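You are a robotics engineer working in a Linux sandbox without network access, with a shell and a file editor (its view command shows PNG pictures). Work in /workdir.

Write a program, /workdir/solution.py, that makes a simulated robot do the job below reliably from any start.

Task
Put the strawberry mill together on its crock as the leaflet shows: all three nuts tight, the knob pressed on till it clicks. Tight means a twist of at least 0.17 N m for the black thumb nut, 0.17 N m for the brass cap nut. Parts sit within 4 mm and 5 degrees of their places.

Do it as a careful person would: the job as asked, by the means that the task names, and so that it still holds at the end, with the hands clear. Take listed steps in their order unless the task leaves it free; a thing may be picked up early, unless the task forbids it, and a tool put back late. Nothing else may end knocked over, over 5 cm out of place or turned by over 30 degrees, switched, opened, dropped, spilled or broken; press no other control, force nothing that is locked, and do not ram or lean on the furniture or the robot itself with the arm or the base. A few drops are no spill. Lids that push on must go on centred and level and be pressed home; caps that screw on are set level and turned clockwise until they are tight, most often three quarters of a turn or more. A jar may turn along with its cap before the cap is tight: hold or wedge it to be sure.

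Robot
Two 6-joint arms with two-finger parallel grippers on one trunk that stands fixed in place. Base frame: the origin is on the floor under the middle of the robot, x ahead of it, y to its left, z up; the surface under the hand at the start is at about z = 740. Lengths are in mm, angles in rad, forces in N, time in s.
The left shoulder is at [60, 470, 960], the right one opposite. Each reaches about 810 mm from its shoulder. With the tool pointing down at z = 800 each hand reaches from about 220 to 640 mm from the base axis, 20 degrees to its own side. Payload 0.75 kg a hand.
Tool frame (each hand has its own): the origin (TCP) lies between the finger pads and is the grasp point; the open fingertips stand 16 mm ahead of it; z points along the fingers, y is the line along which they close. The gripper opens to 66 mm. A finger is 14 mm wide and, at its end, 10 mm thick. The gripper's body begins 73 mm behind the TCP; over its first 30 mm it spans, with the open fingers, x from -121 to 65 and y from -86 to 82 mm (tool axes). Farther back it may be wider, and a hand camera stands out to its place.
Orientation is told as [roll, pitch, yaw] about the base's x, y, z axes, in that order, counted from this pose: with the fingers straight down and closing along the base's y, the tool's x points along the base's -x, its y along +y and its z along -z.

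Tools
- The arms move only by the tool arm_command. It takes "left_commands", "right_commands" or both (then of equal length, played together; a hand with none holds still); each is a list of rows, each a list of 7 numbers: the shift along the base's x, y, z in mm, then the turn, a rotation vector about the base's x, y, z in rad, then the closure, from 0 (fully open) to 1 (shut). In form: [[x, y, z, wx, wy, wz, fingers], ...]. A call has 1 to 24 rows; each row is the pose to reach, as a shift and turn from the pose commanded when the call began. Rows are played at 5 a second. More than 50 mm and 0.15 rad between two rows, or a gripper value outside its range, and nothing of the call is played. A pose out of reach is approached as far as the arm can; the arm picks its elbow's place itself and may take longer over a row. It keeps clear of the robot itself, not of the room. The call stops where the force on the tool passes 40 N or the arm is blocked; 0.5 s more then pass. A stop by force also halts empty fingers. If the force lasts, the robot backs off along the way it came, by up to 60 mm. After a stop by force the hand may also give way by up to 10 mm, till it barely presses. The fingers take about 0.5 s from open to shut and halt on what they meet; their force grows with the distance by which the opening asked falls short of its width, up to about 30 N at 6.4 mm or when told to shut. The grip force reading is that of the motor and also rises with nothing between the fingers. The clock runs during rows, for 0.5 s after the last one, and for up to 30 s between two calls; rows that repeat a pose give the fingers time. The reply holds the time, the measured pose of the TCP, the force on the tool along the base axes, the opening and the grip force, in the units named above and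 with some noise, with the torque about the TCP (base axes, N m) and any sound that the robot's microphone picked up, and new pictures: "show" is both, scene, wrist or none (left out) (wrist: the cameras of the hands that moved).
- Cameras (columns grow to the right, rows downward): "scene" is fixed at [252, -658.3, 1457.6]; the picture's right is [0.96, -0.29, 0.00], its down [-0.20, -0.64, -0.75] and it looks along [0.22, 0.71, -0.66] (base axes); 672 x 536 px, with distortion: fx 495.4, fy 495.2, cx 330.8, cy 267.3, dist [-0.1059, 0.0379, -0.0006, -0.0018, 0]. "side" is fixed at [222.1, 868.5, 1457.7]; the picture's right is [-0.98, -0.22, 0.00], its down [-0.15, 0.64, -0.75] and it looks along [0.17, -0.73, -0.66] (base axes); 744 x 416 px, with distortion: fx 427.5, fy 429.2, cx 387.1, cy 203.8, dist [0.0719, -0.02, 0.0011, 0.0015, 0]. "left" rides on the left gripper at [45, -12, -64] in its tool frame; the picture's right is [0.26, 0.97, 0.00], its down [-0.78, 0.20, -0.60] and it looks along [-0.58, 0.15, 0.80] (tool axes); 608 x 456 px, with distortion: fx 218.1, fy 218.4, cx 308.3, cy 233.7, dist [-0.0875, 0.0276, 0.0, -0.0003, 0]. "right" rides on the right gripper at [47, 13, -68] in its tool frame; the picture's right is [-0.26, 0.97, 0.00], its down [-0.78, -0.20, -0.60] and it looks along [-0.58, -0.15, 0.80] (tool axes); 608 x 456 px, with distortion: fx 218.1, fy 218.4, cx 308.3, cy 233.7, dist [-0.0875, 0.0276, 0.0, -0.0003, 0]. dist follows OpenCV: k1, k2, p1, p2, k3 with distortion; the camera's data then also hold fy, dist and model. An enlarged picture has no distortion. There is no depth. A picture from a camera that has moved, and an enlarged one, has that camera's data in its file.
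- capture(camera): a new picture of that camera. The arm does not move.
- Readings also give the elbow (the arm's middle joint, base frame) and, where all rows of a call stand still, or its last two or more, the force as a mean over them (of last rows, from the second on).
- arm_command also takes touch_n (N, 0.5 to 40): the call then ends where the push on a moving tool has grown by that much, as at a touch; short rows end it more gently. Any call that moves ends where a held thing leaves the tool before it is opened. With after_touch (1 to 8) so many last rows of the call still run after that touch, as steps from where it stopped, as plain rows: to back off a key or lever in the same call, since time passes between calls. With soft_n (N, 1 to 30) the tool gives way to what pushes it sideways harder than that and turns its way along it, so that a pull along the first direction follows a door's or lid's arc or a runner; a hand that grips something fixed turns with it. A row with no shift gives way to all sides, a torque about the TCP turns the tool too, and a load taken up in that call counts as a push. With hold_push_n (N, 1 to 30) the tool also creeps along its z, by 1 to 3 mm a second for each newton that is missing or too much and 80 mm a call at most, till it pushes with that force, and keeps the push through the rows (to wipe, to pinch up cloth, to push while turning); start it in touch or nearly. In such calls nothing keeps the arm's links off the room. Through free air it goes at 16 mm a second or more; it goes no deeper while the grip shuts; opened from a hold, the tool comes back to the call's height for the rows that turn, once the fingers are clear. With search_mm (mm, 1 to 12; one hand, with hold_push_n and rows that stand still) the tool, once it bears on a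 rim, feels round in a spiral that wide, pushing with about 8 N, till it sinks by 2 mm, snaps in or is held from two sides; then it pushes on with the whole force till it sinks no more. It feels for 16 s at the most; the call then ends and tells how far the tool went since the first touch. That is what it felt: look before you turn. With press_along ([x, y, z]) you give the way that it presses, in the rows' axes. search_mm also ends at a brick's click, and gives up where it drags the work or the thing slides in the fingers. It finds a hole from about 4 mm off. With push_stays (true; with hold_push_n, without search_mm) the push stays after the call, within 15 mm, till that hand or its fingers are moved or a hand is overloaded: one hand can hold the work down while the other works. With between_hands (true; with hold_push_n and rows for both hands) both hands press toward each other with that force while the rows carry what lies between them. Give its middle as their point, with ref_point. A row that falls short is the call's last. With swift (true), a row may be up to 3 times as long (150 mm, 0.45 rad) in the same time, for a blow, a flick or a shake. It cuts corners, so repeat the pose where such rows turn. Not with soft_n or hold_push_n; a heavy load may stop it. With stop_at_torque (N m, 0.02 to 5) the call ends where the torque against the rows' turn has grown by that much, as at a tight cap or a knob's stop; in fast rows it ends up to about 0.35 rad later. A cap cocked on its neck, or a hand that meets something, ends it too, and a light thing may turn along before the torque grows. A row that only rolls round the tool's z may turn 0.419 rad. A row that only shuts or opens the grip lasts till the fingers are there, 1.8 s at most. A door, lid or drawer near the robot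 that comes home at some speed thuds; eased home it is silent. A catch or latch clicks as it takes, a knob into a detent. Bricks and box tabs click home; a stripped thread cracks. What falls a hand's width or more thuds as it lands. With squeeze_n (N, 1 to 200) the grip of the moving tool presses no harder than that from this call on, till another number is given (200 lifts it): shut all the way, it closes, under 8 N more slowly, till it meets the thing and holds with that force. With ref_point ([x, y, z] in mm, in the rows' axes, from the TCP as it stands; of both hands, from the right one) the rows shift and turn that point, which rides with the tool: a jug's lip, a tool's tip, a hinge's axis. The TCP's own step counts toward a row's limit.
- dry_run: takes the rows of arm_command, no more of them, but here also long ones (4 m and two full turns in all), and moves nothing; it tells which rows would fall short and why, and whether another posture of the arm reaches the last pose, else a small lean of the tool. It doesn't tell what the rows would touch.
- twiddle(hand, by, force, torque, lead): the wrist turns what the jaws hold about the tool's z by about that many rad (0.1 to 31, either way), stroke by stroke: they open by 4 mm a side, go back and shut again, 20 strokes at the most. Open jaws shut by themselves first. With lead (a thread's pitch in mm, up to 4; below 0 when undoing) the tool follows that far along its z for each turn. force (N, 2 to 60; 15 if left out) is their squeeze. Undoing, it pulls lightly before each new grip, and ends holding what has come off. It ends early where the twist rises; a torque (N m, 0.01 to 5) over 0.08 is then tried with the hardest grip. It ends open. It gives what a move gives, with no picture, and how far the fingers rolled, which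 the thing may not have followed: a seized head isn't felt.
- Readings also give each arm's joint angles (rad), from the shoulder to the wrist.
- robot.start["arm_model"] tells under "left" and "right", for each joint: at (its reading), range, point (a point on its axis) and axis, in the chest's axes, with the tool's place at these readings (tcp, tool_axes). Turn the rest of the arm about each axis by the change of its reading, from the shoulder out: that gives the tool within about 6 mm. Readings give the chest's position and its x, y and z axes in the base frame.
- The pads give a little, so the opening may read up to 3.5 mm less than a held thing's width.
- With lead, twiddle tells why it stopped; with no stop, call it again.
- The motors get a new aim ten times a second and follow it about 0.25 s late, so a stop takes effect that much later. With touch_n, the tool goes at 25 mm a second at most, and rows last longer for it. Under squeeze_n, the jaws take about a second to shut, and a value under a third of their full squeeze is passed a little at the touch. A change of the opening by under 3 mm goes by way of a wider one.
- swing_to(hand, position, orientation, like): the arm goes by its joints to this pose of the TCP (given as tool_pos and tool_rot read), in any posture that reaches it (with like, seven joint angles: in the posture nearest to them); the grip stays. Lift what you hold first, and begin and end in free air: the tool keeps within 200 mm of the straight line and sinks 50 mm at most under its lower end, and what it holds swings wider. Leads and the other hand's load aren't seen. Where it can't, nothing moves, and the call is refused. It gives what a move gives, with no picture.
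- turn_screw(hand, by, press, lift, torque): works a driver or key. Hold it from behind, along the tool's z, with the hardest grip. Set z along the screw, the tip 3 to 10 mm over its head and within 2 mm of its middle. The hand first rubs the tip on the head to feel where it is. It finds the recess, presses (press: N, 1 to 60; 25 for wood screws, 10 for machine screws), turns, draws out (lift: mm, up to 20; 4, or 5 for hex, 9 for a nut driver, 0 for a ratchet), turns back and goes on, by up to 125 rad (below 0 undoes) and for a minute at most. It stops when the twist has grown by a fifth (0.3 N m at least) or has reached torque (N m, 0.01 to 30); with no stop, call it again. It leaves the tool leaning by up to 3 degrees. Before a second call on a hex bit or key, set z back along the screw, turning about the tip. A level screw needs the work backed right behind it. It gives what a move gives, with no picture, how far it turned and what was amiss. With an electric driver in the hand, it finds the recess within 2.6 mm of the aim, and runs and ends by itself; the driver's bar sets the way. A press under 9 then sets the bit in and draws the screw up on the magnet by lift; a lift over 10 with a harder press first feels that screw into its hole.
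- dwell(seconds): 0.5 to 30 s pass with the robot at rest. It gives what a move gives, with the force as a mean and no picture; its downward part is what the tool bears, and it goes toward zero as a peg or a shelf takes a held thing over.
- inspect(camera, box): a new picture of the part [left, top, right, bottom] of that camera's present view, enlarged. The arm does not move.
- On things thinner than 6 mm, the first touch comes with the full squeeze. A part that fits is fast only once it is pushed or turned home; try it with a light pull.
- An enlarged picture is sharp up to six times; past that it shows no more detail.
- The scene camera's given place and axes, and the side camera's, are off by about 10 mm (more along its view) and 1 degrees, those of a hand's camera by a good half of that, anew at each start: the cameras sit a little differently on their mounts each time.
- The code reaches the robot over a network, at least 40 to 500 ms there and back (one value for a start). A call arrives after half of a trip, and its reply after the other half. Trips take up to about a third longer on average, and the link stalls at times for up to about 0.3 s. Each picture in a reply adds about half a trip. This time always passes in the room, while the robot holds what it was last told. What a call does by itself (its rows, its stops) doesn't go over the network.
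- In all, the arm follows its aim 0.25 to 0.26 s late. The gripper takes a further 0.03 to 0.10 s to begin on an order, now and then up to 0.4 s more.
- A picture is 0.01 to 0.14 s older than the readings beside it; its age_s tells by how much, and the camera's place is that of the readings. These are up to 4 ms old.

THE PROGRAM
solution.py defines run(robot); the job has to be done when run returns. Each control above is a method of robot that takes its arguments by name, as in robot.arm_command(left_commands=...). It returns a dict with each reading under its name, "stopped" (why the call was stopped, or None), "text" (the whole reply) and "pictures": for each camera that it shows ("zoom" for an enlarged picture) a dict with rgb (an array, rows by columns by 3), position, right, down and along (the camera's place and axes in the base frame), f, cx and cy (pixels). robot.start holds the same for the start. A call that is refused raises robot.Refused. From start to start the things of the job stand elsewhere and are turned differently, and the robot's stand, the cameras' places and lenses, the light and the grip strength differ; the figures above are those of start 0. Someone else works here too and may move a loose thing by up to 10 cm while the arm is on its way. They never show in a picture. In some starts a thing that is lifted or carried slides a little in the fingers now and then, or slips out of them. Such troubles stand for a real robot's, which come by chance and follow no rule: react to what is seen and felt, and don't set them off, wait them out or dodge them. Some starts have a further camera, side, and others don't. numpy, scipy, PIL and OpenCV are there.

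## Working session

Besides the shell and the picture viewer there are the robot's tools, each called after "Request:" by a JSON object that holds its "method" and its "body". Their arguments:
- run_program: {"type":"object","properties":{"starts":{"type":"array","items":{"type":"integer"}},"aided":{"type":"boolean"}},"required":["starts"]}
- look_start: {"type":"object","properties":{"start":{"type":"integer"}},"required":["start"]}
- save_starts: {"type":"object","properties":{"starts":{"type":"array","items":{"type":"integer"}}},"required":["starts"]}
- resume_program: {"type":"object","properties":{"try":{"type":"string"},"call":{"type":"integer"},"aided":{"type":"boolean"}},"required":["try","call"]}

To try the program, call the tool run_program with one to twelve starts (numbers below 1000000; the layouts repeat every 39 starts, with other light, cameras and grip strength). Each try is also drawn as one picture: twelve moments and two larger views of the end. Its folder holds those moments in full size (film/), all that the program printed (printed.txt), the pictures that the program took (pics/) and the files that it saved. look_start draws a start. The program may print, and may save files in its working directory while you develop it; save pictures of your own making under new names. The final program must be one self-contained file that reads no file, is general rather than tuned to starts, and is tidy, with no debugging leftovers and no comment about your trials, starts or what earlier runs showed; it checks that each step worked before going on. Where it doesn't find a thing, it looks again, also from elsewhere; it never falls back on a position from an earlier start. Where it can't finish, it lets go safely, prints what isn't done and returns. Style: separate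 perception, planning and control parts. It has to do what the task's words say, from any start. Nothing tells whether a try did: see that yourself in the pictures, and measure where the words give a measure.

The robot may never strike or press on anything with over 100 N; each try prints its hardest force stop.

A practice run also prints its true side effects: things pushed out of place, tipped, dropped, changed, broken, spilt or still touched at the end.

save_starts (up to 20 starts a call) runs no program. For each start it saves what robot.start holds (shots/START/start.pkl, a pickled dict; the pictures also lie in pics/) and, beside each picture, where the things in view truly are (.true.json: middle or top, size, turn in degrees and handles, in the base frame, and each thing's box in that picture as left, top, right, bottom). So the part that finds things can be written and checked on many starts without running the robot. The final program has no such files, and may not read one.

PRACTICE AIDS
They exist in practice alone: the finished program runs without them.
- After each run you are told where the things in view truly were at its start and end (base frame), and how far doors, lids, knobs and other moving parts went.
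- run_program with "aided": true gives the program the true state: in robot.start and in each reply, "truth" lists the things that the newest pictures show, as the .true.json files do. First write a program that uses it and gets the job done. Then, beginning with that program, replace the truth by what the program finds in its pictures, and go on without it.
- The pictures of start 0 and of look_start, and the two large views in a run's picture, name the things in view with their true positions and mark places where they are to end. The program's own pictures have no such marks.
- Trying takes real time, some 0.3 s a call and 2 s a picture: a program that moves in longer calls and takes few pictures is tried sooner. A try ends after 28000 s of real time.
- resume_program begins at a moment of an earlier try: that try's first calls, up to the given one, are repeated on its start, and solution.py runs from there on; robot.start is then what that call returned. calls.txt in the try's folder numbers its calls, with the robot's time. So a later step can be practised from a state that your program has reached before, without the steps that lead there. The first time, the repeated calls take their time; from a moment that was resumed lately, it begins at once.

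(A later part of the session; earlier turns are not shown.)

Request:
{"method": "run_program", "body": {"starts": [106,107,108,109,111,112,113,114,115,116]}}

```text
start 106: the program ran to its end; ended at 1912 s after 943 calls; force stops 0; side effects: none; picture: runs/060_start106/film.png
truly, at the start (base frame, mm): stoneware crock middle [431.0, 60.0, 795.0], turned -23.0 degrees; mill hopper middle [529.0, 330.0, 775.0], turned -84.0 degrees; sieve disc middle [356.0, 386.0, 754.0], turned 6.0 degrees; mill paddle middle [380.0, 258.0, 777.0], turned -84.0 degrees; red bridge bar middle [444.0, -258.0, 759.0], turned -1.0 degrees; mill crank middle [593.0, -103.0, 753.0], turned 0.0 degrees; black thumb nut middle [516.0, -308.0, 751.0], turned -42.0 degrees; black thumb nut middle [389.0, -152.0, 747.0], turned 54.0 degrees; brass cap nut middle [524.0, -414.0, 752.0], turned 135.0 degrees; red crank knob middle [557.0, -152.0, 757.0], turned 81.0 degrees; yellow hopper tray middle [459.0, 323.0, 749.0], turned -85.0 degrees; yellow crank tray middle [444.0, -308.0, 748.0], turned -91.0 degrees
truly, at the end (base frame, mm): stoneware crock middle [334.0, -108.0, 795.0], turned -19.0 degrees; mill hopper middle [334.0, -109.0, 831.0], turned 161.0 degrees; sieve disc middle [333.0, -109.0, 813.0], turned 81.0 degrees; mill paddle middle [332.0, -109.0, 840.0], turned 100.0 degrees; red bridge bar middle [333.0, -109.0, 852.0], turned -19.0 degrees; mill crank middle [307.0, -97.0, 869.0], turned 155.0 degrees; black thumb nut middle [253.0, -81.0, 862.0], turned 147.0 degrees; black thumb nut middle [415.0, -138.0, 862.0], turned -140.0 degrees; brass cap nut middle [331.0, -108.0, 874.0], turned -66.0 degrees; red crank knob middle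 [280.0, -85.0, 881.0], turned -63.0 degrees; yellow hopper tray middle [459.0, 324.0, 749.0], turned -85.0 degrees; yellow crank tray middle [444.0, -308.0, 748.0], turned -91.0 degrees
The nut is tight: it bore a twist of 0.35 N m.
The second nut is tight: it bore a twist of 0.27 N m.
The cap is tight: it bore a twist of 0.28 N m.
The knob has clicked home.

start 107: the program ran to its end; ended at 1890 s after 1134 calls; force stops 0; side effects: none; picture: runs/060_start107/film.png
truly, at the start (base frame, mm): stoneware crock middle [473.0, -45.0, 795.0], turned 98.0 degrees; mill hopper middle [564.0, 398.0, 775.0], turned -88.0 degrees; sieve disc middle [403.0, 391.0, 754.0], turned 159.0 degrees; mill paddle middle [473.0, 142.0, 773.0], turned 111.0 degrees; red bridge bar middle [505.0, -255.0, 759.0], turned 0.0 degrees; mill crank middle [475.0, -467.0, 753.0], turned 144.0 degrees; black thumb nut middle [475.0, -324.0, 751.0], turned 82.0 degrees; black thumb nut middle [318.0, -203.0, 747.0], turned -79.0 degrees; brass cap nut middle [650.0, -107.0, 748.0], turned 12.0 degrees; red crank knob middle [353.0, -63.0, 757.0], turned 155.0 degrees; yellow crank tray middle [505.0, -305.0, 748.0], turned -90.0 degrees
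truly, at the end (base frame, mm): stoneware crock middle [383.0, -111.0, 795.0], turned 157.0 degrees; mill hopper middle [383.0, -111.0, 831.0], turned 157.0 degrees; sieve disc middle [384.0, -112.0, 813.0], turned -3.0 degrees; mill paddle middle [384.0, -112.0, 840.0], turned -20.0 degrees; red bridge bar middle [384.0, -112.0, 852.0], turned -23.0 degrees; mill crank middle [357.0, -103.0, 870.0], turned 162.0 degrees; black thumb nut middle [462.0, -145.0, 862.0], turned -73.0 degrees; black thumb nut middle [304.0, -78.0, 862.0], turned 117.0 degrees; brass cap nut middle [383.0, -112.0, 874.0], turned -38.0 degrees; red crank knob middle [329.0, -94.0, 881.0], turned -68.0 degrees; yellow hopper tray middle [495.0, 376.0, 749.0], turned -85.0 degrees; yellow crank tray middle [505.0, -305.0, 748.0], turned -90.0 degrees
A setback on the way to the paddle: the paddle is not in the fingers.
A setback on the way to the paddle: the paddle finds no level place to stand on.
The nut is tight: it bore a twist of 0.33 N m.
The second nut is tight: it bore a twist of 0.32 N m.
A setback on the way to the crank: the hand cannot get to its place.
The cap is tight: it bore a twist of 0.29 N m.
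The knob has clicked home.

start 108: the program ran to its end; ended at 1618 s after 984 calls; force stops 0; side effects: none; picture: runs/060_start108/film.png
truly, at the start (base frame, mm): stoneware crock middle [478.0, 13.0, 795.0], turned 147.0 degrees; mill hopper middle [528.0, 319.0, 775.0], turned 92.0 degrees; sieve disc middle [386.0, 394.0, 754.0], turned 77.0 degrees; mill paddle middle [319.0, 287.0, 778.0], turned 53.0 degrees; red bridge bar middle [455.0, -255.0, 759.0], turned 0.0 degrees; mill crank middle [471.0, -197.0, 765.0], turned 48.0 degrees; black thumb nut middle [442.0, -461.0, 747.0], turned -65.0 degrees; black thumb nut middle [374.0, -374.0, 751.0], turned 90.0 degrees; brass cap nut middle [267.0, -27.0, 748.0], turned 103.0 degrees; red crank knob middle [310.0, -445.0, 757.0], turned 111.0 degrees; yellow crank tray middle [455.0, -305.0, 748.0], turned -90.0 degrees; yellow hopper tray middle [457.0, 322.0, 749.0], turned -103.0 degrees
truly, at the end (base frame, mm): stoneware crock middle [326.0, -101.0, 795.0], turned 167.0 degrees; mill hopper middle [326.0, -103.0, 831.0], turned -13.0 degrees; sieve disc middle [325.0, -104.0, 813.0], turned -70.0 degrees; mill paddle middle [325.0, -104.0, 840.0], turned -128.0 degrees; red bridge bar middle [325.0, -103.0, 852.0], turned -13.0 degrees; mill crank middle [297.0, -99.0, 869.0], turned 170.0 degrees; black thumb nut middle [242.0, -84.0, 862.0], turned 135.0 degrees; black thumb nut middle [410.0, -122.0, 862.0], turned -66.0 degrees; brass cap nut middle [324.0, -103.0, 874.0], turned 136.0 degrees; red crank knob middle [268.0, -94.0, 881.0], turned -108.0 degrees; yellow hopper tray middle [457.0, 322.0, 749.0], turned -103.0 degrees; yellow crank tray middle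 [455.0, -305.0, 748.0], turned -90.0 degrees
The nut is tight: it bore a twist of 0.29 N m.
A setback on the way to the second nut: the second nut is not where it was.
The second nut is tight: it bore a twist of 0.29 N m.
A setback on the way to the crank: the crank has been moved.
The cap is tight: it bore a twist of 0.27 N m.
The knob has clicked home.

start 109: the program ran to its end; ended at 2177 s after 1208 calls; force stops 0; side effects: none; picture: runs/060_start109/film.png
truly, at the start (base frame, mm): stoneware crock middle [446.0, 7.0, 795.0], turned 94.0 degrees; mill hopper middle [578.0, 423.0, 775.0], turned -89.0 degrees; sieve disc middle [399.0, 480.0, 754.0], turned 152.0 degrees; mill paddle middle [472.0, 206.0, 773.0], turned -118.0 degrees; red bridge bar middle [505.0, -205.0, 759.0], turned 0.0 degrees; mill crank middle [496.0, -154.0, 763.0], turned -7.0 degrees; black thumb nut middle [347.0, -400.0, 747.0], turned 61.0 degrees; black thumb nut middle [413.0, -318.0, 751.0], turned 140.0 degrees; brass cap nut middle [587.0, -308.0, 752.0], turned 23.0 degrees; red crank knob middle [587.0, -12.0, 757.0], turned -22.0 degrees; yellow crank tray middle [505.0, -255.0, 748.0], turned -90.0 degrees
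truly, at the end (base frame, mm): stoneware crock middle [379.0, 204.0, 795.0], turned 116.0 degrees; mill hopper middle [379.0, 204.0, 831.0], turned -64.0 degrees; sieve disc middle [379.0, 203.0, 813.0], turned 107.0 degrees; mill paddle middle [379.0, 203.0, 840.0], turned 49.0 degrees; red bridge bar middle [379.0, 203.0, 852.0], turned 116.0 degrees; mill crank middle [369.0, 230.0, 869.0], turned 110.0 degrees; black thumb nut middle [341.0, 281.0, 862.0], turned -137.0 degrees; black thumb nut middle [416.0, 126.0, 862.0], turned -126.0 degrees; brass cap nut middle [379.0, 204.0, 874.0], turned 19.0 degrees; red crank knob middle [359.0, 257.0, 881.0], turned -93.0 degrees; yellow hopper tray middle [508.0, 422.0, 749.0], turned -89.0 degrees; yellow crank tray middle [503.0, -255.0, 748.0], turned -90.0 degrees
The nut is tight: it bore a twist of 0.30 N m.
The second nut is tight: it bore a twist of 0.43 N m.
A setback on the way to the crank: the crank does not go in.
The cap is tight: it bore a twist of 0.22 N m.
The knob has clicked home.

start 111: the program ran to its end; ended at 1846 s after 1122 calls; force stops 0; side effects: none; picture: runs/060_start111/film.png
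truly, at the start (base frame, mm): stoneware crock middle [482.0, 135.0, 795.0], turned 140.0 degrees; mill hopper middle [600.0, 462.0, 775.0], turned -22.0 degrees; sieve disc middle [416.0, 523.0, 754.0], turned 85.0 degrees; mill paddle middle [406.0, 412.0, 777.0], turned -95.0 degrees; red bridge bar middle [505.0, -155.0, 759.0], turned 0.0 degrees; mill crank middle [604.0, -304.0, 768.0], turned -38.0 degrees; black thumb nut middle [442.0, -279.0, 751.0], turned -155.0 degrees; black thumb nut middle [710.0, -223.0, 747.0], turned 72.0 degrees; brass cap nut middle [566.0, -74.0, 748.0], turned 13.0 degrees; red crank knob middle [398.0, -47.0, 757.0], turned 141.0 degrees; yellow crank tray middle [505.0, -205.0, 748.0], turned -90.0 degrees
truly, at the end (base frame, mm): stoneware crock middle [420.0, 200.0, 795.0], turned 138.0 degrees; mill hopper middle [420.0, 200.0, 831.0], turned 137.0 degrees; sieve disc middle [420.0, 200.0, 813.0], turned 49.0 degrees; mill paddle middle [419.0, 200.0, 840.0], turned -100.0 degrees; red bridge bar middle [419.0, 200.0, 852.0], turned -42.0 degrees; mill crank middle [397.0, 218.0, 869.0], turned 141.0 degrees; black thumb nut middle [483.0, 142.0, 862.0], turned 53.0 degrees; black thumb nut middle [357.0, 258.0, 862.0], turned 165.0 degrees; brass cap nut middle [418.0, 201.0, 874.0], turned 66.0 degrees; red crank knob middle [374.0, 236.0, 881.0], turned 6.0 degrees; yellow hopper tray middle [496.0, 461.0, 749.0], turned -95.0 degrees; yellow crank tray middle [504.0, -206.0, 748.0], turned -90.0 degrees
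A setback on the way to the hopper: the crock is not where it was.
The nut is tight: it bore a twist of 0.43 N m.
The second nut is tight: it bore a twist of 0.31 N m.
A setback on the way to the crank: the crank slipped out of the fingers.
The cap is tight: it bore a twist of 0.20 N m.
The knob has clicked home.

start 112: the program ran to its end; ended at 1651 s after 969 calls; force stops 0; side effects: none; picture: runs/060_start112/film.png
truly, at the start (base frame, mm): stoneware crock middle [543.0, 150.0, 795.0], turned -98.0 degrees; mill hopper middle [537.0, 560.0, 775.0], turned -52.0 degrees; sieve disc middle [359.0, 549.0, 754.0], turned 100.0 degrees; mill paddle middle [379.0, 438.0, 777.0], turned -80.0 degrees; red bridge bar middle [455.0, -105.0, 759.0], turned 0.0 degrees; mill crank middle [317.0, -204.0, 763.0], turned -57.0 degrees; black thumb nut middle [503.0, -316.0, 747.0], turned -67.0 degrees; black thumb nut middle [320.0, 53.0, 747.0], turned 119.0 degrees; brass cap nut middle [283.0, -315.0, 748.0], turned -7.0 degrees; red crank knob middle [445.0, 3.0, 757.0], turned -164.0 degrees; yellow crank tray middle [455.0, -155.0, 748.0], turned -90.0 degrees; yellow hopper tray middle [452.0, 510.0, 749.0], turned -80.0 degrees
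truly, at the end (base frame, mm): stoneware crock middle [387.0, 222.0, 795.0], turned -68.0 degrees; mill hopper middle [386.0, 222.0, 831.0], turned -68.0 degrees; sieve disc middle [387.0, 220.0, 813.0], turned 35.0 degrees; mill paddle middle [387.0, 221.0, 840.0], turned 48.0 degrees; red bridge bar middle [387.0, 221.0, 852.0], turned -67.0 degrees; mill crank middle [378.0, 248.0, 869.0], turned 108.0 degrees; black thumb nut middle [418.0, 142.0, 862.0], turned 91.0 degrees; black thumb nut middle [354.0, 301.0, 862.0], turned -54.0 degrees; brass cap nut middle [386.0, 222.0, 874.0], turned -30.0 degrees; red crank knob middle [369.0, 275.0, 881.0], turned -44.0 degrees; yellow hopper tray middle [451.0, 510.0, 749.0], turned -80.0 degrees
The nut is tight: it bore a twist of 0.28 N m.
The second nut is tight: it bore a twist of 0.37 N m.
The cap is tight: it bore a twist of 0.20 N m.
The knob has clicked home.

start 113: the program ran to its end; ended at 1716 s after 1057 calls; force stops 0; side effects: none; picture: runs/060_start113/film.png
truly, at the start (base frame, mm): stoneware crock middle [500.0, 60.0, 795.0], turned -90.0 degrees; mill hopper middle [577.0, 315.0, 775.0], turned -93.0 degrees; sieve disc middle [437.0, 349.0, 754.0], turned 86.0 degrees; mill paddle middle [354.0, 102.0, 773.0], turned 22.0 degrees; red bridge bar middle [505.0, -205.0, 759.0], turned 0.0 degrees; mill crank middle [615.0, -49.0, 753.0], turned 66.0 degrees; black thumb nut middle [556.0, -415.0, 747.0], turned 40.0 degrees; black thumb nut middle [548.0, -111.0, 747.0], turned 135.0 degrees; brass cap nut middle [405.0, -77.0, 748.0], turned -101.0 degrees; red crank knob middle [400.0, -296.0, 761.0], turned -170.0 degrees; yellow hopper tray middle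 [507.0, 318.0, 749.0], turned -93.0 degrees; yellow crank tray middle [505.0, -255.0, 748.0], turned -90.0 degrees
truly, at the end (base frame, mm): stoneware crock middle [376.0, 121.0, 795.0], turned -163.0 degrees; mill hopper middle [376.0, 120.0, 831.0], turned -162.0 degrees; sieve disc middle [377.0, 122.0, 813.0], turned 31.0 degrees; mill paddle middle [376.0, 121.0, 840.0], turned -38.0 degrees; red bridge bar middle [376.0, 121.0, 852.0], turned 18.0 degrees; mill crank middle [349.0, 112.0, 869.0], turned -160.0 degrees; black thumb nut middle [458.0, 146.0, 862.0], turned 33.0 degrees; black thumb nut middle [294.0, 95.0, 862.0], turned -10.0 degrees; brass cap nut middle [375.0, 121.0, 874.0], turned -82.0 degrees; red crank knob middle [322.0, 102.0, 881.0], turned 128.0 degrees; yellow hopper tray middle [507.0, 318.0, 749.0], turned -93.0 degrees; yellow crank tray middle [505.0, -255.0, 748.0], turned -90.0 degrees
The nut is tight: it bore a twist of 0.43 N m.
The second nut is tight: it bore a twist of 0.29 N m.
The cap is tight: it bore a twist of 0.26 N m.
The knob has clicked home.

start 114: the program ran to its end; ended at 1622 s after 979 calls; force stops 0; side effects: none; picture: runs/060_start114/film.png
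truly, at the start (base frame, mm): stoneware crock middle [502.0, 17.0, 795.0], turned 55.0 degrees; mill hopper middle [537.0, 373.0, 775.0], turned 65.0 degrees; sieve disc middle [339.0, 410.0, 754.0], turned 55.0 degrees; mill paddle middle [315.0, 112.0, 773.0], turned 164.0 degrees; red bridge bar middle [455.0, -255.0, 759.0], turned 0.0 degrees; mill crank middle [549.0, -375.0, 769.0], turned -135.0 degrees; black thumb nut middle [315.0, -292.0, 751.0], turned 133.0 degrees; black thumb nut middle [302.0, -65.0, 747.0], turned -114.0 degrees; brass cap nut middle [278.0, -354.0, 748.0], turned 8.0 degrees; red crank knob middle [648.0, -387.0, 757.0], turned 114.0 degrees; yellow crank tray middle [455.0, -305.0, 748.0], turned -90.0 degrees; yellow hopper tray middle [446.0, 339.0, 749.0], turned -91.0 degrees
truly, at the end (base frame, mm): stoneware crock middle [321.0, -104.0, 795.0], turned -16.0 degrees; mill hopper middle [322.0, -104.0, 831.0], turned -16.0 degrees; sieve disc middle [321.0, -105.0, 813.0], turned -140.0 degrees; mill paddle middle [321.0, -105.0, 840.0], turned 44.0 degrees; red bridge bar middle [321.0, -104.0, 852.0], turned 163.0 degrees; mill crank middle [294.0, -95.0, 869.0], turned 160.0 degrees; black thumb nut middle [405.0, -128.0, 862.0], turned -48.0 degrees; black thumb nut middle [239.0, -80.0, 862.0], turned 77.0 degrees; brass cap nut middle [320.0, -104.0, 874.0], turned 63.0 degrees; red crank knob middle [267.0, -85.0, 881.0], turned 107.0 degrees; yellow hopper tray middle [446.0, 340.0, 749.0], turned -91.0 degrees; yellow crank tray middle [455.0, -305.0, 748.0], turned -90.0 degrees
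A setback on the way to the sieve: the sieve is not in the fingers.
A setback on the way to the sieve: the sieve slipped out of the fingers.
A setback on the way to the bar: the bar slipped out of the fingers.
The nut is tight: it bore a twist of 0.38 N m.
The second nut is tight: it bore a twist of 0.27 N m.
The cap is tight: it bore a twist of 0.29 N m.
The knob has clicked home.

start 115: the program ran to its end; ended at 2247 s after 1399 calls; force stops 0; side effects: none; picture: runs/060_start115/film.png
truly, at the start (base frame, mm): stoneware crock middle [439.0, 27.0, 795.0], turned -172.0 degrees; mill hopper middle [561.0, 442.0, 775.0], turned 65.0 degrees; sieve disc middle [456.0, 196.0, 750.0], turned 163.0 degrees; mill paddle middle [401.0, 358.0, 777.0], turned -88.0 degrees; red bridge bar middle [505.0, -205.0, 759.0], turned 0.0 degrees; mill crank middle [465.0, -325.0, 757.0], turned 29.0 degrees; black thumb nut middle [493.0, -112.0, 747.0], turned -180.0 degrees; black thumb nut middle [357.0, -423.0, 747.0], turned 34.0 degrees; brass cap nut middle [509.0, -414.0, 748.0], turned -109.0 degrees; red crank knob middle [625.0, 5.0, 757.0], turned 47.0 degrees; yellow crank tray middle [505.0, -255.0, 748.0], turned -90.0 degrees; yellow hopper tray middle [484.0, 417.0, 749.0], turned -88.0 degrees
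truly, at the end (base frame, mm): stoneware crock middle [361.0, 169.0, 795.0], turned -166.0 degrees; mill hopper middle [359.0, 169.0, 831.0], turned 14.0 degrees; sieve disc middle [359.0, 170.0, 813.0], turned -155.0 degrees; mill paddle middle [359.0, 170.0, 839.0], turned -103.0 degrees; red bridge bar middle [360.0, 170.0, 852.0], turned -166.0 degrees; mill crank middle [465.0, -325.0, 757.0], turned 28.0 degrees; black thumb nut middle [443.0, 190.0, 862.0], turned -7.0 degrees; black thumb nut middle [276.0, 149.0, 862.0], turned 143.0 degrees; brass cap nut middle [509.0, -414.0, 748.0], turned -109.0 degrees; red crank knob middle [625.0, 5.0, 757.0], turned 47.0 degrees; yellow hopper tray middle [483.0, 418.0, 749.0], turned -89.0 degrees; yellow crank tray middle [505.0, -255.0, 748.0], turned -90.0 degrees
The nut is tight: it bore a twist of 0.30 N m.
A setback on the way to the second nut: the second nut is not where it was.
A setback on the way to the second nut: the second nut is not to be found.
A setback on the way to the second nut: the second nut is not to be found.
A setback on the way to the second nut: the second nut is not to be found.
A setback on the way to the second nut: the second nut is not to be found.
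A setback on the way to the second nut: the second nut is not to be found.
A setback on the way to the second nut: the second nut is not to be found.
A setback on the way to the second nut: the second nut is not to be found.
A setback on the way to the second nut: the second nut is not to be found.
A setback on the way to the second nut: the second nut is not to be found.
The mill is not finished. Not in place or not fast: second nut, crank, cap, knob.

start 116: the program ran to its end; ended at 1731 s after 930 calls; force stops 0; side effects: none; picture: runs/060_start116/film.png
truly, at the start (base frame, mm): stoneware crock middle [370.0, 60.0, 795.0], turned 64.0 degrees; mill hopper middle [499.0, 330.0, 775.0], turned -89.0 degrees; sieve disc middle [343.0, 382.0, 754.0], turned 91.0 degrees; mill paddle middle [544.0, -41.0, 773.0], turned -11.0 degrees; red bridge bar middle [455.0, -255.0, 759.0], turned 0.0 degrees; mill crank middle [453.0, -459.0, 748.0], turned 2.0 degrees; black thumb nut middle [357.0, -468.0, 747.0], turned 118.0 degrees; black thumb nut middle [389.0, -345.0, 751.0], turned -154.0 degrees; brass cap nut middle [606.0, -148.0, 748.0], turned 155.0 degrees; red crank knob middle [317.0, -250.0, 761.0], turned 142.0 degrees; yellow crank tray middle [455.0, -305.0, 748.0], turned -90.0 degrees; yellow hopper tray middle [429.0, 329.0, 749.0], turned -89.0 degrees; mill leaflet middle [747.0, 66.0, 873.0], turned -91.0 degrees
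truly, at the end (base frame, mm): stoneware crock middle [329.0, -91.0, 795.0], turned -16.0 degrees; mill hopper middle [328.0, -91.0, 831.0], turned 164.0 degrees; sieve disc middle [329.0, -92.0, 813.0], turned -172.0 degrees; mill paddle middle [328.0, -91.0, 840.0], turned -72.0 degrees; red bridge bar middle [328.0, -91.0, 852.0], turned -16.0 degrees; mill crank middle [300.0, -85.0, 869.0], turned 166.0 degrees; black thumb nut middle [246.0, -67.0, 862.0], turned -39.0 degrees; black thumb nut middle [411.0, -115.0, 862.0], turned -118.0 degrees; brass cap nut middle [327.0, -91.0, 874.0], turned -38.0 degrees; red crank knob middle [272.0, -78.0, 881.0], turned -24.0 degrees; yellow hopper tray middle [429.0, 329.0, 749.0], turned -89.0 degrees; yellow crank tray middle [460.0, -309.0, 748.0], turned -89.0 degrees
The nut is tight: it bore a twist of 0.34 N m.
The second nut is tight: it bore a twist of 0.33 N m.
The cap is tight: it bore a twist of 0.32 N m.
The knob has clicked home.
```

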